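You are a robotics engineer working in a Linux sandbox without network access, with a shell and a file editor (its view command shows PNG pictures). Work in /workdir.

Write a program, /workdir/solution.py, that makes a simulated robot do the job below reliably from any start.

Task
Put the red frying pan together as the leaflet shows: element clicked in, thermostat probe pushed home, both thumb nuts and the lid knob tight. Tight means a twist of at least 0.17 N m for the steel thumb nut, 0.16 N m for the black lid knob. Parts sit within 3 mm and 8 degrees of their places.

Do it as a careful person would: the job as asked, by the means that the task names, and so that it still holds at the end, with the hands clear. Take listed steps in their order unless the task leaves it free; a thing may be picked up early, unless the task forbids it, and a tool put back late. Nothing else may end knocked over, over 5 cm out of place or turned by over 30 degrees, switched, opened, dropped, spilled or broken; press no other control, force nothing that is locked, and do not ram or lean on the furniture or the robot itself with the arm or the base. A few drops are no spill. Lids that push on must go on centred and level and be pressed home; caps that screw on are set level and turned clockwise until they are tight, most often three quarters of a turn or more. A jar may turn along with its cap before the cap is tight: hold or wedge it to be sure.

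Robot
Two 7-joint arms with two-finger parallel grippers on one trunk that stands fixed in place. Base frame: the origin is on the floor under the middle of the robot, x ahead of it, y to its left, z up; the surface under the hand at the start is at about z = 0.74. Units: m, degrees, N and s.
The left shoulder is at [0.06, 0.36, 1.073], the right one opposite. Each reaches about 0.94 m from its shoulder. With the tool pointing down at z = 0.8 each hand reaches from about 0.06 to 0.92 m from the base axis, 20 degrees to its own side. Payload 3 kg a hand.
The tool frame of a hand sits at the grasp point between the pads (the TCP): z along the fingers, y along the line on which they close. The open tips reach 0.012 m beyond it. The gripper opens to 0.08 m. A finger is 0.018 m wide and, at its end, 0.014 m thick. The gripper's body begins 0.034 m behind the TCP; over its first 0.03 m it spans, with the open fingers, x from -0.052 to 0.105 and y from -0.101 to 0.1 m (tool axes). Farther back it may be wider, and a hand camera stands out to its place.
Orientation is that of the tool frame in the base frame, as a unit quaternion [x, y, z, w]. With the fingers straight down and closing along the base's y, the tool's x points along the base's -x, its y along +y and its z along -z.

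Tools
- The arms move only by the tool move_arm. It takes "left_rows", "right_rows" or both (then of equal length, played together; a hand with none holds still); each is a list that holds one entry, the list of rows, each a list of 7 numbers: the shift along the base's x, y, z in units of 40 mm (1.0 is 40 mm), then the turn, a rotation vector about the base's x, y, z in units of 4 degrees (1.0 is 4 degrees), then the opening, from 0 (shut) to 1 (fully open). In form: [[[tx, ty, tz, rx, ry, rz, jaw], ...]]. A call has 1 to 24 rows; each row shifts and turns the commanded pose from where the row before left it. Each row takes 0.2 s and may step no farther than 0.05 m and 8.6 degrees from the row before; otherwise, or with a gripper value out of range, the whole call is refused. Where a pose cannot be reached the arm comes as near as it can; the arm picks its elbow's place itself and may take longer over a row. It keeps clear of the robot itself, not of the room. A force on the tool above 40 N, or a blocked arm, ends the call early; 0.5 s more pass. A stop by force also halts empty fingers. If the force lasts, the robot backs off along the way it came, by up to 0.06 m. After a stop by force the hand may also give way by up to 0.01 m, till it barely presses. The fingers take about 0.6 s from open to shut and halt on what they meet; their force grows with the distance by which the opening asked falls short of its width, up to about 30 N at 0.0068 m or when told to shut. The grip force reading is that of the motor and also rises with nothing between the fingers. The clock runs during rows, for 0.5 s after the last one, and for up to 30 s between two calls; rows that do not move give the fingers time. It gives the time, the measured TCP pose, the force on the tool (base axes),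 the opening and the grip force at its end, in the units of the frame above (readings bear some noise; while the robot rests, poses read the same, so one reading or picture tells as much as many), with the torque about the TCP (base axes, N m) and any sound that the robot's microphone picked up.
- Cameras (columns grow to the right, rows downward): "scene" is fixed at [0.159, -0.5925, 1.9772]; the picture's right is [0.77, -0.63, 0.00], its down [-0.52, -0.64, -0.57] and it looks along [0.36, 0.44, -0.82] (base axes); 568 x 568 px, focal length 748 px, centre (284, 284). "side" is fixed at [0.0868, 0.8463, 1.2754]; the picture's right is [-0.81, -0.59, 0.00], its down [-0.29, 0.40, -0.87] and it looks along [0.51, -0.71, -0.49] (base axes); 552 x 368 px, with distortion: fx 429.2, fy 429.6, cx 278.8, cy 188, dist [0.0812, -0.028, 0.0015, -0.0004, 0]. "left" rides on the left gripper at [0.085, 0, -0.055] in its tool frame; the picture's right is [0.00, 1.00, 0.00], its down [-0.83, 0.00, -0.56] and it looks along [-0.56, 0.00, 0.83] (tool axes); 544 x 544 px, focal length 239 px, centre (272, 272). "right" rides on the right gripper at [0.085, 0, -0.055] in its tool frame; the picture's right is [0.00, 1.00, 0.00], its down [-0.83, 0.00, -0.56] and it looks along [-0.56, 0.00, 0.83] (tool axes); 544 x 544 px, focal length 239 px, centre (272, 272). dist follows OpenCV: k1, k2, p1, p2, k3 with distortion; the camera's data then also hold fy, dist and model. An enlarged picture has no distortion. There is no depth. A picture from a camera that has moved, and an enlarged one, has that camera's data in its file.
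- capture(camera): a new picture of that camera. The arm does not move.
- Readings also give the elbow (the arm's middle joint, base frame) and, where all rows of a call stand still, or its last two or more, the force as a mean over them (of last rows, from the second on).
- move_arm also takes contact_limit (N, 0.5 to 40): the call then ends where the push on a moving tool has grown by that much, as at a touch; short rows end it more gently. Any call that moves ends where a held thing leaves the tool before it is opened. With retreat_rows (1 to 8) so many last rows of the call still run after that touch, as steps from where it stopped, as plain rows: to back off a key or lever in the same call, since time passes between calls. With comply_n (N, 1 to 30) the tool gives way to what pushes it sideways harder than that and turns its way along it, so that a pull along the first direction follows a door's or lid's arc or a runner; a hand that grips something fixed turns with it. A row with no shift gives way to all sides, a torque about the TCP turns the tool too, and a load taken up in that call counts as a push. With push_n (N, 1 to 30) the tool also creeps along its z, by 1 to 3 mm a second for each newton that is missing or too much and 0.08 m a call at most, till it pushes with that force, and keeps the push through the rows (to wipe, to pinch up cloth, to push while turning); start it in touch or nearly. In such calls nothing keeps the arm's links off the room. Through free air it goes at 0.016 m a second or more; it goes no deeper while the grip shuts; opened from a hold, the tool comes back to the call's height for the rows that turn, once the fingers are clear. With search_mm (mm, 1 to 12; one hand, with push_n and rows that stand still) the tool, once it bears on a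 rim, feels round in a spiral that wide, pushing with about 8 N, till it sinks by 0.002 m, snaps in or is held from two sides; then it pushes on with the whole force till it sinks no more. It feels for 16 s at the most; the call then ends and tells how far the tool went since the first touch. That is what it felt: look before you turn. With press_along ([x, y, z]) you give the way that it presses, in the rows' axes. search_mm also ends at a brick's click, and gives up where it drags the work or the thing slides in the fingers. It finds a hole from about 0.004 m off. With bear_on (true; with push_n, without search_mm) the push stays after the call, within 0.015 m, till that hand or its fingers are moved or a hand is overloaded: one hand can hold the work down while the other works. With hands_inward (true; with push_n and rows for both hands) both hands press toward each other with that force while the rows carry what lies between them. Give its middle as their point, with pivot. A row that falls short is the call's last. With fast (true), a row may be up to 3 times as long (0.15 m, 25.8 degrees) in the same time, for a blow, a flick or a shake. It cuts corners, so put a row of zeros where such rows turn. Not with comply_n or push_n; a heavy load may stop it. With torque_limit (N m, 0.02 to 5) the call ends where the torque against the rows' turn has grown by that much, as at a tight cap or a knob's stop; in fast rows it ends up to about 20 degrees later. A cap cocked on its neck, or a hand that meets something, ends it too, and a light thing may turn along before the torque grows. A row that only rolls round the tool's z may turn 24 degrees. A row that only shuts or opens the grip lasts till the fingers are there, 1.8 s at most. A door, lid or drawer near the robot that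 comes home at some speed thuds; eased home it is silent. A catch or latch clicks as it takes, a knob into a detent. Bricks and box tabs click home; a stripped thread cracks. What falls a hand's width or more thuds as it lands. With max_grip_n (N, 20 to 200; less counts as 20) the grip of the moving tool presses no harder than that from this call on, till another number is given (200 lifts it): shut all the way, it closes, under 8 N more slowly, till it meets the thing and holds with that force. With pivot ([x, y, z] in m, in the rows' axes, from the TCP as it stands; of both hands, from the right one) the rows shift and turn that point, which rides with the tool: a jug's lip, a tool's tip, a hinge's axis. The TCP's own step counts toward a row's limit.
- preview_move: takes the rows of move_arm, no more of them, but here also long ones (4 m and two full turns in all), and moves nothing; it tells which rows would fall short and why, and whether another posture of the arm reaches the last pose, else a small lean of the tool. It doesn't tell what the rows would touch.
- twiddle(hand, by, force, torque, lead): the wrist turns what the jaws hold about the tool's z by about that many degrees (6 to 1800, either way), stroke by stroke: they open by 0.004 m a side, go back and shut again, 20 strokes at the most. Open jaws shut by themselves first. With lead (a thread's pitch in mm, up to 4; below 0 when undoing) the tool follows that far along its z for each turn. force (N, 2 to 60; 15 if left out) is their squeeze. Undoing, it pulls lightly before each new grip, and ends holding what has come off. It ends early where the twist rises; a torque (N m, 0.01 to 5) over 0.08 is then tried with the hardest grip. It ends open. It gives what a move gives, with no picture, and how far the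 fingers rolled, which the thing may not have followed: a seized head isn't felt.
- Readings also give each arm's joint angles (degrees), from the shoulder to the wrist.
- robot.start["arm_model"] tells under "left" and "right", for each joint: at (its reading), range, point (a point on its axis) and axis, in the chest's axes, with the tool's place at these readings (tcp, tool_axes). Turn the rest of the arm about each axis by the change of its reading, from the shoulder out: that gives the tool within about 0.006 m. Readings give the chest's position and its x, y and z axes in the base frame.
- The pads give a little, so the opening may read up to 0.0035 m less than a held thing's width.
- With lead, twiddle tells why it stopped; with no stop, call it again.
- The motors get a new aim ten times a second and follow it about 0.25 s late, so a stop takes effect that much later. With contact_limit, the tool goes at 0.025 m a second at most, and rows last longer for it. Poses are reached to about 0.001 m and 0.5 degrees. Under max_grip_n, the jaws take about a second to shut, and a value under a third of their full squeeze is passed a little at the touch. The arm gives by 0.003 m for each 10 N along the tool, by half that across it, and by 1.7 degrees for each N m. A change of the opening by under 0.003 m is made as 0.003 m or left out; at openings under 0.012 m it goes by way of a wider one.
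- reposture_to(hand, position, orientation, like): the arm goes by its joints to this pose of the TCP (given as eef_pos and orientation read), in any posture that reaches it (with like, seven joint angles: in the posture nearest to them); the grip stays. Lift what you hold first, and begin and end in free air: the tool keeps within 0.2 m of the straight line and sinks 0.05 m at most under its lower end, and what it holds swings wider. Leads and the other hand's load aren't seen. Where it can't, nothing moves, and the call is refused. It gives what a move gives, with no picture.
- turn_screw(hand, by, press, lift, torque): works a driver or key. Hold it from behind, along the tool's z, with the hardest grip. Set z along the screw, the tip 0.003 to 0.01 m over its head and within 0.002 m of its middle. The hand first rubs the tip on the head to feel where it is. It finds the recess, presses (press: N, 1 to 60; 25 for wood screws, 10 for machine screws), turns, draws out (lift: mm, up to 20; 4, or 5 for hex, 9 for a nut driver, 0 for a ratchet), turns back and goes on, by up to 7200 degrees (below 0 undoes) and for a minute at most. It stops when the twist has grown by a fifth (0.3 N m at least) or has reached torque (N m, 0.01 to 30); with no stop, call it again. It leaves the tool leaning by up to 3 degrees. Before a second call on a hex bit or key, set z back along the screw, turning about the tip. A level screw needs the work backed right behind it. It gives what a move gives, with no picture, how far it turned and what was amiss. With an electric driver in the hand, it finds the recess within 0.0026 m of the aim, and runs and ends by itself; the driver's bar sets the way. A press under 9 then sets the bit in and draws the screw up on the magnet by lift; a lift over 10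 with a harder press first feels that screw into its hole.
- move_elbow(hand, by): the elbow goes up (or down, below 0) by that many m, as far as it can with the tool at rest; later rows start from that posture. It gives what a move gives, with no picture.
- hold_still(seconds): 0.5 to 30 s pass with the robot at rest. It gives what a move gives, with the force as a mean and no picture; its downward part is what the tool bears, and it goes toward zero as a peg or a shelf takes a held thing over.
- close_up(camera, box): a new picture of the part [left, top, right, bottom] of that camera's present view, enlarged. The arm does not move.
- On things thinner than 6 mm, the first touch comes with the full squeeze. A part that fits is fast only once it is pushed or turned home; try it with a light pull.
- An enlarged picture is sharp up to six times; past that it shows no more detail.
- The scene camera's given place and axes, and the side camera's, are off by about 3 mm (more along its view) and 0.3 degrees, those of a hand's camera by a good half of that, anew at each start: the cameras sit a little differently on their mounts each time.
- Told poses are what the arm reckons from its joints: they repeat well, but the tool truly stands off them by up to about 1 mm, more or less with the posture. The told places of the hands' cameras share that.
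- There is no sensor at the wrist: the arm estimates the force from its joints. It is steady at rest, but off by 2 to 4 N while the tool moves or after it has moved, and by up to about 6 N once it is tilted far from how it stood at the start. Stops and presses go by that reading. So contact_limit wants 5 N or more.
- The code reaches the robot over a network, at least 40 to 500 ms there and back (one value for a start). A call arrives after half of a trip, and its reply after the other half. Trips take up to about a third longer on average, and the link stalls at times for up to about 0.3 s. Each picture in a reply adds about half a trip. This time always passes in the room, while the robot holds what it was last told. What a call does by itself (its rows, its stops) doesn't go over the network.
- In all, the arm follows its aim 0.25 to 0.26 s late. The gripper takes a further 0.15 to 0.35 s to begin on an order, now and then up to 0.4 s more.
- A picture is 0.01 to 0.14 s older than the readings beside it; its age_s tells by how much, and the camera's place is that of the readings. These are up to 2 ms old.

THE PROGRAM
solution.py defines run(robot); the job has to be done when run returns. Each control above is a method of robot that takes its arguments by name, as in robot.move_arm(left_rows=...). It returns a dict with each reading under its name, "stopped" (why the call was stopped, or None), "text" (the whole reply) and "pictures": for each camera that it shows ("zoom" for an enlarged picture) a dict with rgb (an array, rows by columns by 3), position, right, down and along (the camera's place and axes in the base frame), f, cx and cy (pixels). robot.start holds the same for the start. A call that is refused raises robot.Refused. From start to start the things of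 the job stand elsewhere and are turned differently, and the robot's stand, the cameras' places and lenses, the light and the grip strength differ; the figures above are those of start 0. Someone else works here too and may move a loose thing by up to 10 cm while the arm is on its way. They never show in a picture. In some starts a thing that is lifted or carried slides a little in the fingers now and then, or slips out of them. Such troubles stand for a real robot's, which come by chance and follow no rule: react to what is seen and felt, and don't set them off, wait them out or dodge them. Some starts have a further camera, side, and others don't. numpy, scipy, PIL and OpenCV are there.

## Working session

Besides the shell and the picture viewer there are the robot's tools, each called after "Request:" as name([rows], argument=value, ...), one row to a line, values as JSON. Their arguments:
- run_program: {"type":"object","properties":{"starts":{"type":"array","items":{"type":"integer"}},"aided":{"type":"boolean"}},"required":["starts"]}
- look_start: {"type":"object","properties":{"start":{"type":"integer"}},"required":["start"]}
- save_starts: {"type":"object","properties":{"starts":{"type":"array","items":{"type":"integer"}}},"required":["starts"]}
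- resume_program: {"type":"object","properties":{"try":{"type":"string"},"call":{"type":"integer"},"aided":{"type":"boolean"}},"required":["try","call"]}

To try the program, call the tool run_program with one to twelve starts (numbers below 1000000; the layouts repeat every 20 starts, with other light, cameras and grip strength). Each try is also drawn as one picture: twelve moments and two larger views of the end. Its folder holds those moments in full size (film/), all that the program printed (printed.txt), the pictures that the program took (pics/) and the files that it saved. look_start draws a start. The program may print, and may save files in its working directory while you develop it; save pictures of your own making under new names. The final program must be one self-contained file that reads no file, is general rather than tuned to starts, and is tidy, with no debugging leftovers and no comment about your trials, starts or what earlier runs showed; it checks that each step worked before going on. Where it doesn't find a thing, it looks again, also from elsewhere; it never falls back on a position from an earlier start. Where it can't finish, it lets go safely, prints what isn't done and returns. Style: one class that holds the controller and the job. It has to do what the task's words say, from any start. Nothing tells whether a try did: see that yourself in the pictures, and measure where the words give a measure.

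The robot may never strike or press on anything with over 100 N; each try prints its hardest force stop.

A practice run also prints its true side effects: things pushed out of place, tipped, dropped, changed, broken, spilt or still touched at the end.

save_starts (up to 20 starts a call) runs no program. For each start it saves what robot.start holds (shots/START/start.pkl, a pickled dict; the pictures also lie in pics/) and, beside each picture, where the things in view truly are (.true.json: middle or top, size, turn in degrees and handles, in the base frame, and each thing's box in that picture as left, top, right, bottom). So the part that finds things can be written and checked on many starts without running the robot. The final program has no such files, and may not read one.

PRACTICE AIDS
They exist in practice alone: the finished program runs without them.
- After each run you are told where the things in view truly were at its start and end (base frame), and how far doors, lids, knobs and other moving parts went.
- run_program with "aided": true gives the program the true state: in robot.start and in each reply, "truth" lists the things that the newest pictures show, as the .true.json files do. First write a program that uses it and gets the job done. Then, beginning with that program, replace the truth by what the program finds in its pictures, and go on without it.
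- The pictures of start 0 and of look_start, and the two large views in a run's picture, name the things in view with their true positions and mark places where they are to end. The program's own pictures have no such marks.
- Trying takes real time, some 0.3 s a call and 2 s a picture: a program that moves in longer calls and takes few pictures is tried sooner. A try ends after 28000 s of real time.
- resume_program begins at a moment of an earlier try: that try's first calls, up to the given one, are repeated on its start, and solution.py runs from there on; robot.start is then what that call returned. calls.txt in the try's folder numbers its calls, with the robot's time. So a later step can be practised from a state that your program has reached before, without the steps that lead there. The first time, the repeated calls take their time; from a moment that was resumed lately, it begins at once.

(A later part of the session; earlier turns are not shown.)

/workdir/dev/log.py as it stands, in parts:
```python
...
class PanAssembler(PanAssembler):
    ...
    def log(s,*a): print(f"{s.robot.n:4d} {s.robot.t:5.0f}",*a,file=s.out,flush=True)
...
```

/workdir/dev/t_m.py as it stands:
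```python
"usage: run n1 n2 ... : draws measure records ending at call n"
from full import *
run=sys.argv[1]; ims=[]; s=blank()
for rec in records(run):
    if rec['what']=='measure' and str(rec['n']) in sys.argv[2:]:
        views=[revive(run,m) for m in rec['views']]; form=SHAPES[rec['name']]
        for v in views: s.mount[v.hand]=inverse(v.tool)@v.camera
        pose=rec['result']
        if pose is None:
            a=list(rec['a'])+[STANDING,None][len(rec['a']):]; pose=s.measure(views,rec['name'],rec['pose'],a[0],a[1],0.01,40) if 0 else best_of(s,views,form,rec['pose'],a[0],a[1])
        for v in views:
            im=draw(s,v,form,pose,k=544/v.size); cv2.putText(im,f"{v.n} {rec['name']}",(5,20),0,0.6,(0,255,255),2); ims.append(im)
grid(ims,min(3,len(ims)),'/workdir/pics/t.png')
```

```bash
cd /workdir; cat > l.sh <<'E'
#!/bin/sh
# usage: l.sh run_glob from to : compact log
awk -v a=${2:-0} -v b=${3:-99999} '$1>=a && $1<=b' /workdir/runs/$1/log.txt | sed -E 's/^ +//; s/ +/ /g; s/\[ /[/g; s/ \]/]/g; s/truetilt /tt/; s/, /,/g; s/move_arm //; s/press_along/pa/; s/\x27//g' | cut -c1-${W:-230}
E
chmod +x l.sh; ./l.sh 032_start44 19 400 | grep -v "^[0-9]* [0-9]* find .* \[\]"
```

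```text
22 70 M stand [20,22] sup 0.86/2 [457.4 39.4 741.8] y178.5 t0.0 d[-0.3 0. 0.] err [0.1 -1.1 1.8] y-0.5 tt0
22 70 == clear_the_way real 92
22 70 == fit_part dish real 93
27 85 M socket [25,27] sup 1.00/1 [456.6 39.8 740.4] y178.7 t0.7 d[-0.9 0.4 -1.4] 
27 85 fetch dish left grip [0. 65.6 20.5] y-0.0 t19.0 w 3.2
29 90 M dish [29] sup 0.97/1 [422.3 427. 743.9] y-45.0 t0.4 d[0.2 0.8 -0.8] err [-0.7 -0. -0.1] y-0.0 tt0
31 93 M dish [29,31] sup 0.94/1 [422.4 426.9 743.8] y-45.0 t0.2 d[0.1 -0.1 -0.1] err [-0.6 -0.1 -0.2] y-0.0 tt0
36 102 M dish [36] sup 0.90/1 [422.8 428.5 774.7] y-45.2 t3.5 d[0.3 1.1 -3.] err [-0.2 -0.5 5.7] y0.0 tt4
36 102 held off [-1.3 1.5 -3.7] [3.5 -0. -0.4] w 2.4
38 108 M dish [38] sup 0.87/5 [458.1 36.9 830.] y-61.3 t14.9 d[1.3 -1.1 -8.] err [1.1 0.9 24.] y-0.0 tt15
38 108 held off [0.3 0.8 -11.7] [6.1 -1.1 -0.4] w 1.8
42 118 touch_down -3.2 xy [-0.7 1.]
42 118 let_go [455.7 40.3 781.2] y-61.7 t11.9
48 126 M dish [46,48] sup 0.78/7 [455.8 38.5 769.8] y-61.7 t0.2 d[-0.6 -0.8 -0.5] err [-1.2 0.5 -0.2] y0.0 tt0
48 126 inspect dish True [0.6 0.8 -0.5] tilt 0.2
48 126 == fit_part element real 145
52 135 M socket [50,52] sup 0.99/1 [456.4 39.7 740.2] y178.7 t0.5 d[-0. 0.3 -0.2] 
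52 135 fetch element left grip [0. 0. 23.5] y-0.0 t0.0 w 19.5
54 140 M element [54] sup 0.98/1 [433.9 294.5 743.6] y-88.7 t0.1 d[0.3 0.6 -0.1] err [-0.1 -0.5 -0.4] y0.3 tt0
56 143 M element [54,56] sup 0.90/1 [433.7 294.4 744.] y-88.7 t0.3 d[-0.2 -0.1 0.4] err [-0.3 -0.6 0.] y0.3 tt0
61 153 M element [61] sup 0.90/1 [433.4 293.9 779.] y-88.9 t0.1 d[0.2 0.1 0.2] err [-0.6 -1.1 -0.] y0.1 tt0
61 153 held off [-0.2 0.1 0.7] [0.1 -0.1 0.3] w 19.6
63 158 M element [63] sup 0.71/10 [456.9 38. 808.4] y-1.6 t0.9 d[-0. -0.3 -0.1] err [-0.1 -0. 0.4] y-0.6 tt0
63 158 held off [-0.2 -0.2 0.6] [-0.5 -0. -0.1] w 19.6
67 166 > l {contact_limit: 6.0} [456.3 39.2 805.5] y-1.6 t0.4 F [-1.7,2.1,-3.2] T [-0.18,-0.13,0.11] w 19.6 STOP:w 5 (left hand): the force on the tool changed by as much as was asked; the c 
67 166 touch_down 8.6 xy [-0.4 -0.2]
68 184 > l {push_n: 8.0,pa: [0.0,0.0,-1.0],search_mm: 4.0} [453.1 45.3 797.4] y-1.6 t0.0 F [-2.2,-3.4,5.0] T [0.0,0.01,0.04] w 19.6 {the left tool went since the first touch: [-0.0039,0.006,0.0001]}
69 186 > l {push_n: 15.0,pa: [0.0,0.0,-1.0]} [453.3 45.1 797.2] y-1.5 t0.0 F [-5.3,-0.7,14.9] T [0.02,0.08,0.05] w 19.6 
70 189 > l {push_n: 22.0,pa: [0.0,0.0,-1.0]} [452.8 44.9 796.] y-1.6 t0.0 F [-6.7,-0.4,20.9] T [0.09,0.09,0.05] w 19.6 {heard: snap}
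70 189 let_go [452.6 44.7 773.1] y-1.7 t0.5
77 200 M element [75,77] sup 0.91/1 [452.2 44.4 773.4] y-1.5 t0.1 d[-4.4 5.1 -0.6] err [-0.8 -0.6 0.4] y-0.5 tt0
81 206 M stand [79,81] sup 0.73/9 [452. 44.3 740.4] y178.5 t0.0 d[-4.6 5. 0.2] err [-1.3 -1.2 0.4] y-0.5 tt0
81 206 inspect element True [-0.2 -0.1 -0.7] tilt 0.1
81 206 == fit_part pan real 233
85 217 M element [83,85] sup 0.97/1 [452.3 44.9 772.9] y-1.5 t0.2 d[0.1 0.4 -0.5] err [-0.7 -0.1 -0.1] y-0.5 tt0
85 217 fetch pan left grip [53.5 -63.7 32.] y-140.0 t6.0 w 3.2
87 223 M pan [87] sup 0.97/1 [597.9 375.3 742.7] y91.4 t0.2 d[-0.1 0.5 -0.7] err [-1.1 -0.7 -1.3] y0.4 tt0
89 226 M pan [87,89] sup 0.83/4 [597.8 375.2 743.2] y91.4 t0.1 d[-0.1 -0.1 0.5] err [-1.2 -0.8 -0.8] y0.4 tt0
96 240 M pan [96] sup 0.74/9 [598.9 373.1 777.9] y93.0 t0.6 d[0.4 -1.4 -0.4] err [-1.1 -0.9 0.9] y0.0 tt1
96 240 held off [-1.5 -1.6 -0.4] [-0. -0.6 1.8] w 3.2
98 246 M pan [98] sup 0.69/11 [452.3 45.1 829.7] y-1.7 t0.3 d[0.1 0.5 -0.1] err [-0.7 1.1 -0.3] y-0.7 tt0
98 246 held off [-1.4 -1.1 -0.5] [-0.1 -0.7 1.3] w 3.2
101 254 > l {contact_limit: 6.0} [504.7 -20.7 829.1] y-143.1 t6.7 F [-0.7,1.5,-4.3] T [-0.46,-0.13,-0.06] w 3.2 STOP:w 8 (left hand): the force on the tool changed by as much as was asked; the c 
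101 254 touch_down -0.2 xy [0.7 0.2]
101 254 let_go [452.8 45. 797.6] y-1.7 t0.2
107 264 M pan [105,107] sup 0.83/4 [453.9 44.1 796.6] y-1.5 t0.3 d[1.7 -0.6 -1.3] err [-0.1 0.1 -1.4] y-0.5 tt0
107 264 inspect pan True [-1.7 0.6 -1.3] tilt 0.3
107 264 == fit_part first handle real 291
113 280 M lug [111,113] sup 0.81/5 [452.9 44.4 799.3] y-1.6 t1.0 d[-1. 0.3 2.7] 
113 280 fetch handle right grip [0. 0. 23.] y180.0 t0.0 w 39.7
115 286 M handle [115] sup 0.99/1 [470. -155. 744.6] y-90.1 t0.2 d[-0.2 -0.2 -0.5] err [-1. 0. 0.6] y-0.1 tt0
117 289 M handle [115,117] sup 0.95/1 [470. -154.9 744.7] y-90.1 t0.6 d[-0. 0. 0.1] err [-1. 0.1 0.7] y-0.1 tt0
124 301 M handle [124] sup 0.95/1 [469.3 -155. 779.4] y-90.1 t0.2 d[-0.5 -0.2 -0.3] err [-0.7 -0. 1.4] y-0.1 tt0
124 301 held off [-0.2 -0. -1.] [-0.2 0.7 -0.] w 39.6
126 307 M handle [126] sup 0.85/3 [565. 40.4 873.2] y-1.3 t0.3 d[-0.1 -0.2 0.1] err [0. -0.9 1.2] y-0.3 tt0
126 307 held off [-0.2 -0.2 -1.] [-0.4 0.9 0.2] w 39.6
130 316 > r {contact_limit: 6.0} [565.6 41.3 844.1] y178.1 t1.1 F [-1.2,0.3,0.6] T [-0.09,-0.21,0.07] w 39.6 STOP:w 14 (right hand): the force on the tool changed by as much as was asked; the 
130 316 touch_down 1.9 xy [0.5 0.4]
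130 316 let_go [565.8 41.2 820.1] y-1.7 t0.1
136 325 M handle [134,136] sup 0.83/4 [564.2 41. 818.2] y-1.8 t1.4 d[-1.1 0.2 -0.] err [0.2 -0.6 0.2] y0.2 tt0
136 325 inspect first handle True [-1.1 0.2 -0.] tilt 1.4
136 325 == fit_part second handle real 357
140 333 M lug [138,140] sup 0.67/20 [453.4 43.6 798.7] y178.5 t0.8 d[-0. -0.2 0.9] 
140 333 fetch handle right grip [0. 0. 23.] y-0.0 t0.0 w 39.7
142 339 M handle [142] sup 0.96/1 [379.7 -180.7 744.8] y80.0 t0.4 d[-0.7 -0.1 0.1] err [1. 0. 0.8] y0.0 tt0
144 342 M handle [142,144] sup 0.88/2 [379.8 -180.7 745.] y80.0 t0.3 d[0. 0. 0.3] err [1.1 0. 1.] y-0.0 tt0
149 352 M handle [149] sup 0.90/1 [379.9 -180.6 779.1] y79.9 t0.2 d[0.2 0.2 -1.] err [1.2 0.1 1.1] y-0.1 tt0
149 352 held off [0.1 -0. -0.9] [-0.1 -0.5 -0.] w 39.6
151 357 M handle [151] sup 0.97/1 [341.4 47. 872.6] y178.5 t0.1 d[0.3 0. 0.1] err [0.4 1.4 0.6] y-0.5 tt0
151 357 held off [-0.2 -0.1 -0.8] [-0.1 -0.2 -0.1] w 39.6
153 364 > r {contact_limit: 6.0} [341.4 46.8 842.] y178.5 t0.3 F [-0.9,0.2,0.5] T [0.0,-0.1,-0.02] w 39.6 STOP:w 15 (right hand): the force on the tool changed by as much as was asked; the 
153 364 touch_down 0.5 xy [0.8 0.3]
153 364 let_go [341.7 46.8 818.2] y178.4 t0.0
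159 373 M handle [157,159] sup 0.85/3 [342.2 47.2 819.5] y178.9 t4.6 d[1.3 0.6 1.8] err [1.2 0.5 4.5] y-0.1 tt4
159 373 inspect second handle True [-1.2 -0.7 1.8] tilt 4.6
159 373 == fit_part first nut real 414
163 383 M handle [161,163] sup 0.87/2 [564.3 40.9 818.3] y-1.6 t0.3 d[0.6 0.2 0.6] err [0.3 -0.8 0.3] y0.4 tt0
163 383 M stud [161,163] sup 0.92/4 [565.3 40.9 854.2] y-1.6 t1.5 d[-0.2 0.1 0.5] 
163 383 fetch nut right grip [0. 0. 15.] y-0.0 t0.0 w 23.7
165 388 M nut [165] sup 1.00/1 [610.1 -73.9 740.2] y105.0 t0.0 d[-0. 0.6 -0.8] err [0.1 0.1 0.2] y-0.0 tt0
167 391 M nut [165,167] sup 1.00/1 [609.9 -74.5 740.9] y105.0 t0.6 d[-0.3 -0.5 0.7] err [-0.1 -0.5 0.9] y0.0 tt0
173 402 M nut [173] sup 1.00/1 [609.4 -74. 775.9] y105.0 t0.1 d[-0.3 0.5 -0.9] err [-0.6 1. 0.9] y-0.0 tt0
173 402 held off [0.9 -0. -0.4] [-0.1 -0.9 -0.2] w 24.0
175 406 M nut [175] sup 1.00/1 [565.2 42.2 879.] y28.2 t0.5 d[-0. -0. -0.] err [0.2 0.2 1.] y0.0 tt0
175 406 held off [0.8 -0.1 -0.4] [-0.1 -0.8 -0.2] w 24.0
178 413 > r {contact_limit: 6.0} [564.9 41. 863.5] y28.4 t0.7 F [0.3,0.6,0.5] T [-0.04,-0.06,0.06] w 24.0 STOP:w 6 (right hand): the force on the tool changed by as much as was asked; the 
178 413 touch_down -0.3 xy [0.2 0.3]
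178 413 let_go [565.5 41.3 848.1] y28.2 t0.2
182 419 M nut [182] sup 1.00/1 [565. 41.1 848.] y28.2 t0.1 d[-0.5 -0.2 -0.1] err [0. 0.1 -0.] y-0.0 tt0
184 422 M nut [182,184] sup 0.89/16 [564.9 41.1 849.1] y28.2 t0.5 d[-0.1 -0. 1.1] err [-0.1 0.1 1.1] y0.0 tt0
187 491 > twiddle r {by: 900.0,lead: 1.0,torque: 0.3} [563.4 41.1 861.3] y27.8 t0.7 F [-0.9,0.1,-1.2] T [-0.21,-0.03,-0.23] w 38.2 {fingers rolled: 900.0,strokes: 7}
188 556 > twiddle r {by: 900.0,lead: 1.0,torque: 0.3} [565.1 40.4 859.5] y27.7 t0.8 F [0.1,0.6,-1.2] T [-0.05,0.01,0.1] w 37.8 {fingers rolled: 900.0,strokes: 7}
189 594 > twiddle r {by: 900.0,lead: 1.0,torque: 0.3} [566.4 39.7 859.1] y4.8 t1.0 F [-0.4,0.3,-0.9] T [-0.15,-0.02,-0.08] w 37.8 STOP:the wrist rose to the torque asked for {fingers rolled: 381.0,strokes: 5}
194 602 M nut [192,194] sup 0.87/2 [566.5 39.8 842.6] y28.2 t0.4 d[1.3 -1.2 0.2] err [0.5 -0.2 0.6] y0.0 tt0
194 602 inspect first nut True [1.3 -1.2 0.2] tilt 0.4
194 602 == fit_part second nut real 762
198 610 M handle [196,198] sup 0.80/6 [343.2 48.4 819.5] y177.6 t3.6 d[0.6 0.7 -1.1] err [1.2 1. 4.5] y-0.4 tt4
198 610 M stud [196,198] sup 0.93/1 [342.3 49.3 853.3] y177.2 t0.4 d[1.3 1.3 1.2] 
198 610 fetch nut right grip [0. 0. 15.] y-0.0 t0.0 w 23.7
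200 615 M nut [200] sup 1.00/1 [651.1 -181.1 743.9] y15.0 t0.2 d[-0.3 0.7 -1.5] err [0.1 0.9 -0.1] y0.0 tt0
202 618 M nut [200,202] sup 0.90/1 [651.1 -181.6 744.9] y15.0 t0.6 d[0. -0.5 1.] err [0.1 0.4 0.9] y-0.0 tt0
207 628 M nut [207] sup 0.95/1 [650.5 -181.8 779.8] y15.1 t0.2 d[0.2 0.2 -0.8] err [-0.5 0.2 0.8] y0.0 tt0
207 628 held off [-0.2 0.1 -0.7] [0.7 -0.1 0.1] w 23.6
209 633 M nut [209] sup 1.00/1 [343.3 49.7 878.] y87.4 t0.3 d[-0. 0.2 -0.1] err [0.3 0.7 1.] y0.0 tt1
209 633 held off [-0. 0.1 -0.8] [0.7 -0.1 0.1] w 23.6
213 641 > r {contact_limit: 6.0} [342. 49.2 863.8] y86.9 t0.8 F [-0.6,-0.6,1.0] T [-0.01,-0.03,-0.05] w 23.6 STOP:w 6 (right hand): the force on the tool changed by as much as was asked; the 
213 641 touch_down 0.5 xy [-0.2 -0.1]
213 641 let_go [342.1 49.1 848.] y87.0 t0.1
217 647 M nut [217] sup 1.00/1 [342.1 48.8 848.1] y87.0 t0.2 d[0.1 -0.3 0.1] err [0.1 -0.2 0.1] y0.0 tt0
219 650 M nut [217,219] sup 0.94/1 [342.1 48.7 848.6] y87.0 t0.4 d[-0.1 -0.1 0.5] err [0.1 -0.3 0.6] y-0.0 tt0
224 721 > twiddle r {by: 900.0,lead: 1.0,torque: 0.3} [342.4 49.2 860.9] y86.5 t0.7 F [-1.0,0.0,-0.7] T [0.07,-0.17,0.05] w 37.8 {fingers rolled: 900.0,strokes: 7}
225 784 > twiddle r {by: 900.0,lead: 1.0,torque: 0.3} [342.2 48.6 857.8] y85.4 t1.5 F [0.1,1.0,-1.6] T [-0.14,-0.03,-0.15] w 37.8 {fingers rolled: 900.0,strokes: 7}
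226 836 > twiddle r {by: 900.0,lead: 1.0,torque: 0.3} [341.8 48.6 855.7] y110.0 t1.7 F [-0.4,0.3,-0.3] T [-0.05,-0.11,0.08] w 37.6 STOP:the wrist rose to the torque asked for {fingers rolled: 512.0,strokes: 6}
231 843 M nut [229,231] sup 1.00/1 [342. 49.1 842.2] y87.0 t0.5 d[-0.3 -0.2 0.7] err [-0. 0.1 0.2] y-0.0 tt0
231 843 inspect second nut True [0.3 0.2 0.7] tilt 0.5
231 843 == fit_part lid real 1156
235 849 M rim [233,235] sup 0.83/4 [454.2 45.3 798.4] y-2.8 t0.1 d[0.1 1.5 1.1] 
235 849 fetch lid right grip [0. 0. 38.] y-0.0 t0.0 w 27.5
237 854 M lid [237] sup 1.00/1 [590.1 -297.5 744.] y45.0 t0.1 d[-0.5 0. -1.2] err [0.1 0.5 0.] y-0.0 tt0
239 857 M lid [237,239] sup 0.90/1 [590.1 -297.6 744.2] y45.0 t0.2 d[-0. -0. 0.1] err [0.1 0.4 0.2] y-0.0 tt0
244 867 M lid [244] sup 0.89/1 [589.6 -297.9 779.4] y45.0 t0.1 d[0.1 -0.1 -0.1] err [-0.4 0.1 0.4] y-0.0 tt0
244 867 held off [-0. -0.2 -0.3] [-0.3 -0.2 -0.1] w 27.6
246 873 M lid [246] sup 0.91/1 [454.3 45.7 867.9] y86.8 t0.2 d[-0. 0. 0.] err [0.3 0.7 0.9] y-0.0 tt0
246 873 held off [-0. -0.2 -0.3] [-0.3 0. -0.1] w 27.6
250 881 > r {contact_limit: 6.0} [454. 45.4 875.3] y86.9 t0.2 F [-0.4,0.2,-3.5] T [-0.07,-0.01,0.12] w 27.6 STOP:w 7 (right hand): the force on the tool changed by as much as was asked; the 
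250 881 touch_down -0.8 xy [-0. 0.]
250 881 let_go [454.1 45.4 837.] y86.8 t0.1
256 890 M lid [254,256] sup 0.92/1 [454.3 45.5 837.2] y86.8 t0.2 d[0.2 0.1 -0.6] err [0.3 0.5 0.2] y0.0 tt0
256 890 inspect lid True [0.2 0.1 -0.6] tilt 0.2
256 890 == fit_part knob real 1204
260 897 M lid [258,260] sup 0.80/5 [454.5 45.6 837.] y86.8 t0.2 d[0.1 0.1 -0.2] err [0.5 0.6 0.] y-0.0 tt0
260 897 fetch knob right grip [0. 0. 25.] y-0.0 t0.0 w 38.0
262 902 M knob [262] sup 1.00/1 [428.1 -334.1 744.5] y60.0 t0.9 d[-1.1 3.1 5.] err [0.1 0.9 0.5] y-0.0 tt0
264 905 M knob [262,264] sup 0.99/1 [428.4 -334.5 745.2] y60.0 t0.9 d[0.3 -0.4 0.7] err [0.4 0.5 1.2] y-0.0 tt0
269 914 M knob [269] sup 0.97/1 [428.2 -335.2 780.7] y60.0 t0.6 d[-0.4 -0.3 -0.1] err [0.2 -0.2 1.7] y-0.0 tt0
269 914 held off [-0.4 0.2 0.3] [0.9 0.9 -0.3] w 38.0
271 920 M knob [271] sup 1.00/1 [453.2 46.4 911.8] y86.5 t1.5 d[-0.5 0. -0.7] err [-0.8 0.4 1.8] y-0.0 tt2
271 920 held off [-0.4 0.7 -0.3] [2.6 0.5 -0.3] w 37.8
275 928 > r {contact_limit: 6.0} [454.3 46.1 913.5] y86.7 t2.9 F [-1.1,0.7,-0.1] T [-0.23,-0.23,0.07] w 37.8 STOP:w 4 (right hand): the force on the tool changed by as much as was asked; the 
275 928 touch_down 8.4 xy [0.4 0.4]
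276 945 > r {push_n: 8.0,pa: [0.0,0.0,-1.0],search_mm: 4.0} [451.2 45.3 906.4] y87.8 t3.0 F [3.8,-3.9,7.4] T [0.16,-0.12,0.08] w 38.0 {the right tool went since the first touch: [-0.0031,-0.0006,0.0]}
276 945 let_go [451.8 45.2 881.1] y87.5 t0.4
281 953 M knob [281] sup 1.00/1 [452. 44.5 880.7] y87.5 t0.7 d[0.2 -0.7 -0.4] err [-0. -0.5 0.7] y0.0 tt0
283 956 M knob [281,283] sup 0.81/5 [452.3 46.4 880.9] y87.5 t4.5 d[0.3 1.9 0.2] err [0.3 1.4 0.9] y-0.0 tt0
287 1029 > twiddle r {by: 900.0,lead: 1.0,torque: 0.3} [452.5 42.9 912.9] y86.9 t4.3 F [-1.7,0.1,-1.3] T [-0.02,-0.35,-0.01] w 58.4 {fingers rolled: 900.0,strokes: 7}
288 1063 > twiddle r {by: 900.0,lead: 1.0,torque: 0.3} [452.6 42.4 919.4] y93.2 t4.1 F [-0.8,0.1,-0.7] T [-0.16,-0.13,0.05] w 0.0 STOP: on nothing {fingers rolled: 220.0,strokes: 3}
289 1065 > r {} [453.6 44.9 919.] y89.5 t1.8 F [-0.6,1.6,0.2] T [-0.06,-0.21,-0.02] w 8.6 STOP:w 3 (right hand): the force on the tool passed its limit at 67 N (the reading {stops so far: 1,the hardest at 67 N}
289 1065 SETBACK the right hand was stopped on its way
289 1065 BACK_OFF
290 1067 == fit_part knob real 1527
292 1069 M knob [292] sup 1.00/1 [453.8 45.2 878.] y87.5 t0.6 d[1.5 -1.2 1.4] err [-0.2 0.2 1.] y0.0 tt0
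294 1072 M knob [292,294] sup 0.82/5 [454.3 47.1 878.] y87.5 t4.7 d[0.6 1.8 -0.] err [0.3 2.1 1.] y0.0 tt0
297 1143 > twiddle r {by: 900.0,lead: 1.0,torque: 0.3} [452.9 43.2 911.5] y86.5 t5.0 F [-0.7,-0.1,-0.5] T [-0.05,-0.01,0.09] w 58.8 {stops so far: 1,the hardest at 67 N,fingers rolled: 900.0,strokes: 7}
298 1152 > twiddle r {by: np.float64(87.86998535962994),lead: 1.0,torque: 0.3} [453. 42.6 912.2] y-1.2 t4.7 F [-0.2,0.5,-0.8] T [-0.06,-0.08,0.14] w 56.6 {stops so far: 1,the hardest at 67 N,fingers rolled: 88.0,strokes: 2}
303 1163 > r {push_n: 18.0,pa: [0.0,0.0,-1.0]} [454.4 47. 901.8] y87.9 t0.2 F [-6.5,-4.9,17.1] T [-0.28,-0.01,0.03] w 38.2 {stops so far: 1,the hardest at 67 N}
304 1164 > r {push_n: 18.0,pa: [0.0,0.0,-1.0]} [454.4 47. 901.7] y87.9 t0.2 F [-7.3,-5.6,19.1] T [-0.28,-0.01,0.04] w 38.2 {stops so far: 1,the hardest at 67 N}
305 1166 > r {push_n: 18.0,pa: [0.0,0.0,-1.0]} [454.4 47. 901.7] y87.9 t0.2 F [-6.7,-5.0,17.0] T [-0.26,-0.03,0.03] w 38.2 {stops so far: 1,the hardest at 67 N}
306 1167 > r {push_n: 18.0,pa: [0.0,0.0,-1.0]} [454.4 47. 901.7] y87.9 t0.2 F [-6.4,-5.1,17.1] T [-0.24,0.0,0.04] w 38.2 {stops so far: 1,the hardest at 67 N}
307 1168 > r {push_n: 18.0,pa: [0.0,0.0,-1.0]} [454.4 47. 901.7] y87.9 t0.2 F [-7.2,-5.5,19.1] T [-0.26,0.0,0.03] w 38.2 {stops so far: 1,the hardest at 67 N}
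308 1177 > r {push_n: 18.0,torque_limit: 0.55} [455.9 47. 901.2] y48.9 t0.5 F [-3.9,-4.9,18.9] T [-0.14,0.08,0.31] w 38.2 {stops so far: 1,the hardest at 67 N}
309 1178 > r {push_n: 18.0,pa: [0.0,0.0,-1.0]} [455.9 47.1 901.3] y48.8 t0.6 F [-3.9,-5.1,18.4] T [-0.13,0.02,0.29] w 38.2 {stops so far: 1,the hardest at 67 N}
310 1179 > r {push_n: 18.0,pa: [0.0,0.0,-1.0]} [455.9 47.1 901.2] y48.7 t0.6 F [-4.2,-5.4,18.5] T [-0.1,-0.03,0.26] w 38.2 {stops so far: 1,the hardest at 67 N}
311 1180 > r {push_n: 18.0,pa: [0.0,0.0,-1.0]} [455.9 47.1 901.3] y48.7 t0.6 F [-3.7,-4.4,16.3] T [-0.1,-0.07,0.26] w 38.2 {stops so far: 1,the hardest at 67 N}
312 1181 > r {push_n: 18.0,pa: [0.0,0.0,-1.0]} [455.9 47.1 901.2] y48.7 t0.6 F [-4.1,-5.4,18.5] T [-0.09,0.01,0.2] w 38.2 {stops so far: 1,the hardest at 67 N}
319 1192 M knob [317,319] sup 0.81/5 [453.8 45.8 877.9] y87.5 t2.5 d[-0.6 0.3 1.3] err [-0.2 0.8 0.9] y0.0 tt0
319 1192 inspect knob True [0.2 0.6 1.3] tilt 2.5
319 1192 == fit_part probe real 1800
324 1205 M port [322,324] sup 0.73/9 [452.5 45.6 738.5] y178.0 t0.9 d[0.1 -0.5 -2.9] 
324 1205 fetch probe left grip [0. -5. 21.5] y90.0 t0.0 w 43.7
326 1213 M probe [326] sup 0.86/3 [413.6 -274.9 742.6] y-90.0 t0.1 d[-1.1 0.6 -0.9] err [-0.9 0.1 -1.4] y0.0 tt0
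328 1216 M probe [326,328] sup 0.75/8 [414. -274.8 742.7] y-89.9 t1.0 d[0.4 0.1 0.1] err [-0.5 0.2 -1.3] y0.1 tt0
335 1230 M probe [335] sup 0.88/2 [414.6 -274.4 777.4] y-89.9 t0.1 d[0.7 0.2 -0.4] err [0.1 0.6 -1.6] y0.1 tt0
335 1230 held off [-0. 0.9 -0.4] [-1.3 0. -0.5] w 43.6
338 1238 M probe [338] sup 0.53/50 [460.1 218.5 790.2] y177.7 t1.3 d[-0. 1.2 -0.9] err [-1.3 0.1 0.2] y-0.3 tt2
338 1238 held off [0. -0.3 -1.3] [-2.5 -0.3 0.1] w 43.6
340 1244 > l {contact_limit: 6.0} [459.9 223.4 789.6] y-92.7 t2.9 F [-0.6,-0.6,-2.3] T [0.09,0.09,0.19] w 43.6 STOP:w 5 (left hand): the force on the tool changed by as much as was asked; the c {stops so far: 1,the hardest at 67 N
340 1244 touch_down 1.3 xy [0.1 -0.4]
342 1250 > l {push_n: 8.0,pa: [-0.05,-1.0,-0.0]} [458.4 194.1 789.5] y-92.5 t2.8 F [-0.7,9.5,-0.3] T [-0.28,0.28,0.28] w 43.6 {stops so far: 1,the hardest at 67 N}
342 1250 let_go [458.3 188.3 766.9] y177.5 t0.2
348 1260 M probe [346,348] sup 0.59/20 [458.3 189. 766.7] y177.1 t0.8 d[-0. -0.1 0.9] err [-1.3 0.5 -1.3] y0.1 tt0
352 1272 M stand [350,352] sup 0.47/20 FAILED
352 1272 SETBACK the pictures dont show the stand where it was expected
352 1272 BACK_OFF
353 1279 LOCATE pan [453.1 44.9 795.9] y-2.8 t0.0
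381 1342 BACK_OFF
382 1349 LOCATE pan [453.1 44.9 795.9] y-2.8 t0.0
```

```bash
cd /workdir; W=170 ./l.sh 032_start42 19 400 | grep -E "touch_down|push_n: 8|heard|twiddle|SETB|M knob|M port|inspect" | cut -c1-170; grep -h -i "heard" runs/0[012]*/printed.txt | grep -o "heard.*" | sort | uniq -c; cd dev; python3 t_m.py 032_start44 283 324 352
```

```text
40 99 touch_down -3.2 xy [-0.1 0.5]
46 106 inspect dish True [0.6 -0.6 -0.8] tilt 0.2
65 133 touch_down 1.0 xy [-0.3 -0.6]
68 140 > l {push_n: 28.0,pa: [0.0,0.0,-1.0]} [573.9 100.7 797.4] y-103.2 t0.6 F [-7.8,4.5,28.8] T [0.0,0.29,0.02] w 19.6 {heard: snap}
75 149 inspect element True [-0.1 0. -1.4] tilt 0.4
94 181 touch_down -0.6 xy [-0. 0.2]
100 190 inspect pan True [0.7 0. -1.1] tilt 0.2
120 225 touch_down 29.1 xy [0.3 -0.2]
121 230 > l {push_n: 8.0,pa: [0.0,0.0,-1.0],search_mm: 4.0} [600.9 210.5 841.3] y77.2 t0.4 F [1.0,-2.1,0.4] T [0.11,0.2,-0.02] w 39.8 STOP:w 8 (left hand): it sank and be
127 237 inspect first handle True [1.1 -0.6 -0.4] tilt 0.3
147 272 touch_down 6.0 xy [0.6 -0.2]
148 276 > r {push_n: 8.0,pa: [0.0,0.0,-1.0],search_mm: 4.0} [546.9 -9.2 842.3] y76.9 t0.3 F [-0.5,-0.5,2.1] T [0.05,-0.04,0.17] w 39.6 STOP:w 8 (right hand): it sank and 
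154 283 inspect second handle True [2.3 -1.1 0.8] tilt 1.5
175 320 touch_down 1.2 xy [-0.1 0.1]
184 395 > twiddle l {by: 900.0,lead: 1.0,torque: 0.3} [600.3 209.9 860.6] y-73.9 t0.4 F [0.6,-1.6,0.8] T [0.04,-0.02,-0.02] w 37.7 {fingers rolled: 900.0,strokes: 7}
185 459 > twiddle l {by: 900.0,lead: 1.0,torque: 0.3} [600.3 210. 857.4] y-74.7 t1.1 F [0.7,-0.7,1.1] T [0.06,0.09,0.01] w 37.7 {fingers rolled: 900.0,strokes: 7}
186 524 > twiddle l {by: 900.0,lead: 1.0,torque: 0.3} [600.7 208.9 857.6] y-140.0 t1.0 F [0.9,-1.9,1.0] T [0.11,0.18,0.01] w 37.7 {fingers rolled: 666.0,strokes: 7}
187 556 > twiddle l {by: np.float64(454.72402908701406),lead: 1.0,torque: 0.3} [601.3 209.1 858.2] y125.6 t0.9 F [1.6,-2.1,1.6] T [0.13,0.27,-0.01] w 37.2 {fingers rolled
193 570 inspect first nut True [0.6 -0.6 1.8] tilt 1.1
212 603 touch_down -1.4 xy [0.8 0.3]
221 677 > twiddle r {by: 900.0,lead: 1.0,torque: 0.3} [547.5 -8.6 862.9] y74.9 t1.2 F [-2.0,0.3,0.4] T [0.04,-0.26,-0.01] w 38.2 {fingers rolled: 900.0,strokes: 7}
222 741 > twiddle r {by: 900.0,lead: 1.0,torque: 0.3} [547.2 -9.1 862.] y73.9 t1.6 F [-1.3,0.0,-0.3] T [-0.01,-0.13,0.01] w 37.7 {fingers rolled: 900.0,strokes: 7}
223 781 > twiddle r {by: np.float64(687.8535820831166),lead: 1.0,torque: 0.3} [547.4 -8.8 862.2] y-10.1 t1.4 F [0.2,-0.1,-0.6] T [0.03,0.11,0.02] w 37.6 STOP:the wrist ro
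228 787 inspect second nut True [-0.4 0. -0.7] tilt 0.5
247 819 touch_down -1.4 xy [-0.3 0.1]
253 827 inspect lid True [-0.2 0.1 -0.5] tilt 0.1
259 836 M knob [259] sup 1.00/1 [506.5 -336.6 744.9] y60.0 t0.7 d[-0. -0.1 0.1] err [0.5 0.4 0.9] y0.0 tt0
261 838 M knob [259,261] sup 0.89/1 [507.2 -336.7 745.4] y60.0 t2.2 d[0.7 -0.1 0.5] err [1.2 0.3 1.4] y-0.0 tt0
267 848 M knob [267] sup 1.00/1 [506.9 -338. 780.9] y60.1 t0.6 d[-0.5 -0.7 -0.3] err [-0.1 0. 1.9] y0.0 tt0
269 853 M knob [269] sup 0.94/1 [574.6 99.7 914.2] y90.7 t1.0 d[-0. 0.2 -0.2] err [0.6 0.7 2.2] y-0.0 tt1
273 859 touch_down 0.7 xy [0.3 0.3]
277 864 M knob [277] sup 1.00/1 [574.3 99.6 881.4] y90.6 t0.3 d[-0. -0.6 0.1] err [0.3 -0.4 1.4] y0.0 tt0
279 867 M knob [277,279] sup 0.79/20 [574.6 101.3 881.4] y90.6 t4.3 d[0.3 1.7 0.1] err [0.6 1.3 1.4] y-0.0 tt0
282 940 > twiddle r {by: 900.0,lead: 1.0,torque: 0.3} [573.6 97.9 909.8] y90.2 t4.6 F [-0.9,1.4,-0.1] T [-0.05,-0.07,0.0] w 58.5 {fingers rolled: 900.0,strokes: 7}
283 985 > twiddle r {by: 900.0,lead: 1.0,torque: 0.3} [574.6 98.2 919.4] y89.1 t4.4 F [-0.6,0.6,0.4] T [-0.06,0.02,-0.19] w 0.0 STOP: on nothing {fingers rolled: 404.0,st
299 1009 M knob [297,299] sup 0.88/2 [575.6 103.1 877.8] y90.6 t0.4 d[1.6 3.3 0.4] err [0.6 0.1 0.8] y0.0 tt0
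305 1024 inspect knob True [1. -0.1 0.] tilt 0.4
309 1032 M port [307,309] sup 0.41/20 FAILED
309 1032 SETBACK the pictures dont show the port where it was expected
      1 heard': 'snap'}
best 0.47 [452.3  44.2 740.1] yaw 177.7 tilt 0.0
```

View /workdir/pics/t.png

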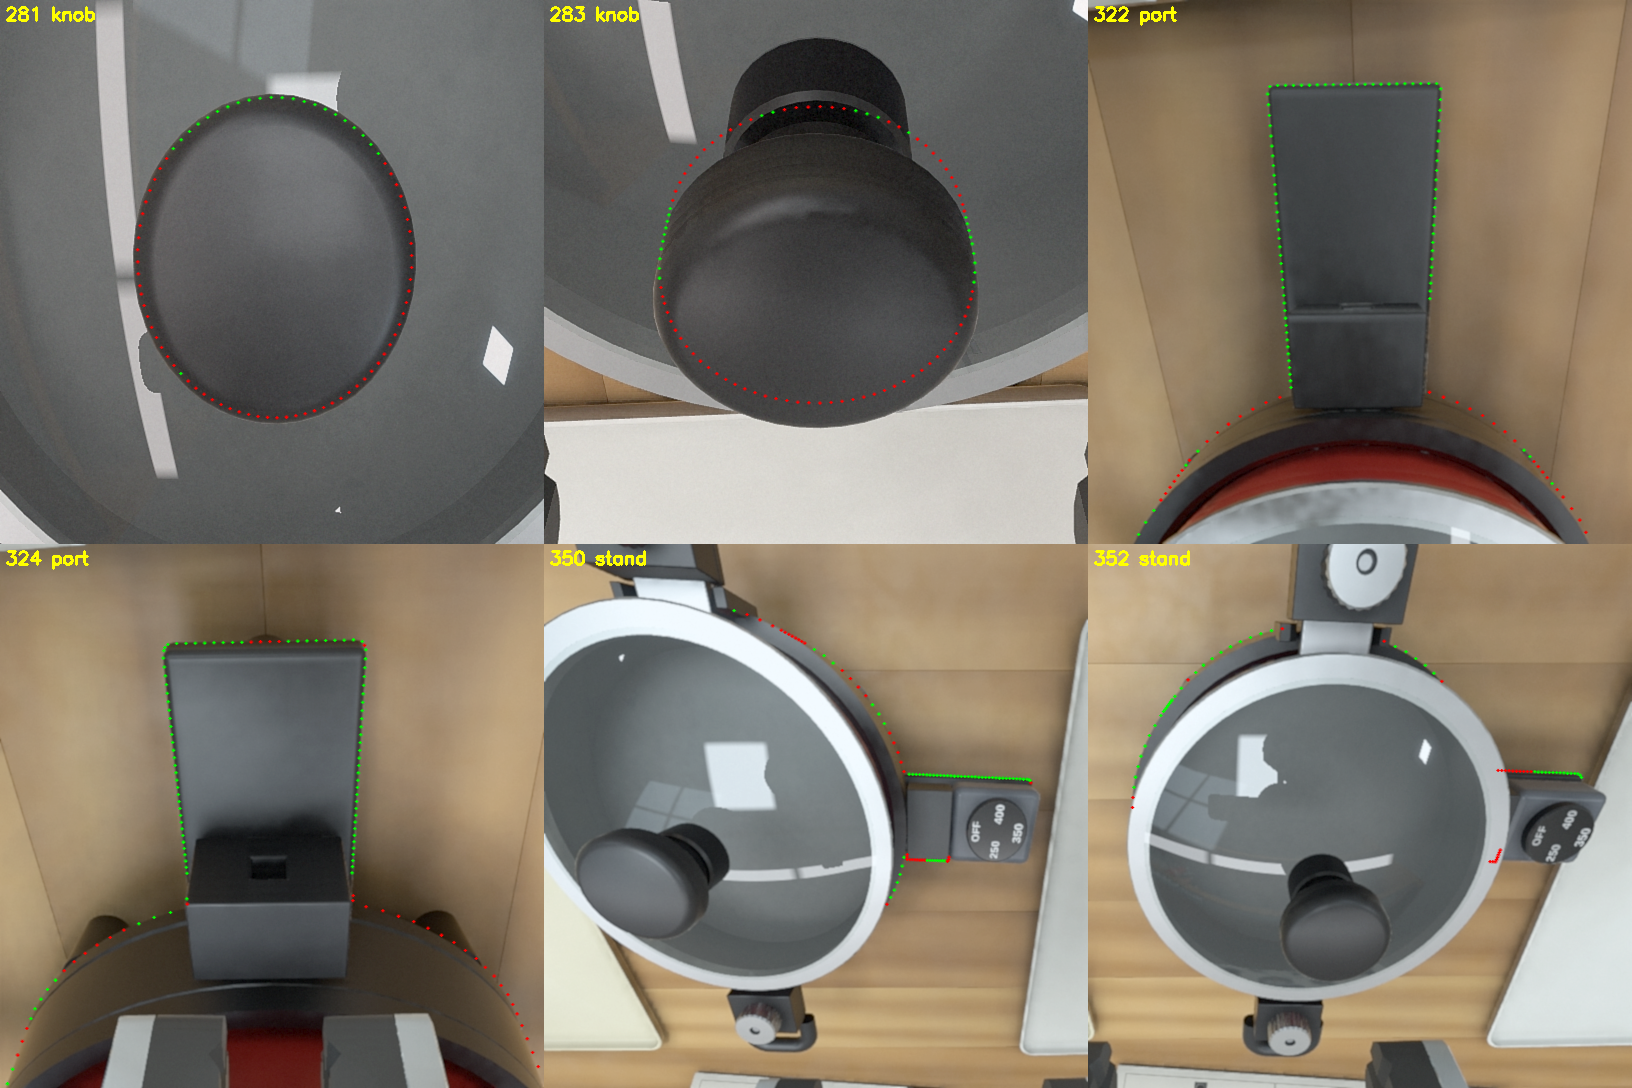

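```bash
cd /workdir; for f in $(grep -l "inhand probe" runs/0[012]*/printed.txt); do echo $f; sed -n '/inhand probe/,$p' $f | cut -c1-200 | head -32; done | head -70
```

```text
runs/016_start9/printed.txt
  inhand probe [ 402.  -286.4  783.4] yaw 104.7 tilt 0.8 0.72 39 grasp [ 0.  -5.8 22.2] yaw 90.1 tilt 0.3
  inhand probe [387.9  77.9 786.1] yaw -90.3 tilt 0.2 0.65 39 grasp [ 0.  -5.4 22. ] yaw 89.8 tilt 0.4
  > move_arm {'contact_limit': 5} [393.3  78.5 789.6] yaw -0.5 tilt 0.3 F [-0.8 -1.2  2.4] T [0.15, -0.06, 0.18] w 43.7 g 36.4 STOP:w 5 (right hand): the force on the tool changed by as much as was as
[  -1.2 -163.9   27.6] yaw 0.2 tilt 0.1
  > move_arm {'push_n': 6, 'press_along': [0.9999619230641713, -0.008726535498373988, 0.0]} [399.3  78.3 789.5] yaw -0.3 tilt 0.4 F [-2.8 -1.4  5.3] T [0.17, -0.12, 0.19] w 43.7 g 35.8  {}
[  -1.1 -157.8   27.5] yaw 0.4 tilt 0.1
  T frying pan stand [0.524, 0.076, 0.782] -91.0 0 [0.74, 0.825]
  T grey thermostat probe [0.416, 0.078, 0.785] -90.0 0 [0.768, 0.802]
  > move_arm {'push_n': 10, 'press_along': [0.9999619230641713, -0.008726535498373988, 0.0]} [412.2  78.2 789.5] yaw -0.5 tilt 0.4 F [-2.7 -1.1  5.3] T [0.1, -0.37, 0.09] w 43.7 g 36.1  {}
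[  -1.1 -144.9   27.5] yaw 0.2 tilt 0.1
  T frying pan stand [0.524, 0.076, 0.782] -91.0 0 [0.74, 0.825]
  T grey thermostat probe [0.428, 0.078, 0.785] -90.0 0 [0.768, 0.802]
  > move_arm {'push_n': 15, 'press_along': [0.9999619230641713, -0.008726535498373988, 0.0]} [413.7  78.7 789.1] yaw -0.7 tilt 0.5 F [-15.8  -0.1   5.6] T [-0.07, -0.33, -0.05] w 43.7 g 36.1  {}
[  -1.6 -143.6   27.1] yaw 0.0 tilt 0.3
  T frying pan stand [0.524, 0.076, 0.782] -91.0 0 [0.74, 0.825]
  T grey thermostat probe [0.43, 0.078, 0.785] -91.0 0 [0.768, 0.802]
  > move_arm {'push_n': 20, 'press_along': [0.9999619230641713, -0.008726535498373988, 0.0]} [414.8  78.7 789.1] yaw -0.6 tilt 0.7 F [-19.9  -2.5   8.7] T [-0.13, -0.36, -0.3] w 43.7 g 36.4  {}
[  -1.5 -142.6   27. ] yaw 0.1 tilt 0.6
  T frying pan stand [0.525, 0.076, 0.783] -91.0 0 [0.74, 0.825]
  T grey thermostat probe [0.431, 0.078, 0.785] -91.0 0 [0.768, 0.802]
  T frying pan stand [0.525, 0.076, 0.782] -91.0 0 [0.74, 0.825]
  T grey thermostat probe [0.431, 0.078, 0.785] -91.0 0 [0.768, 0.802]
```

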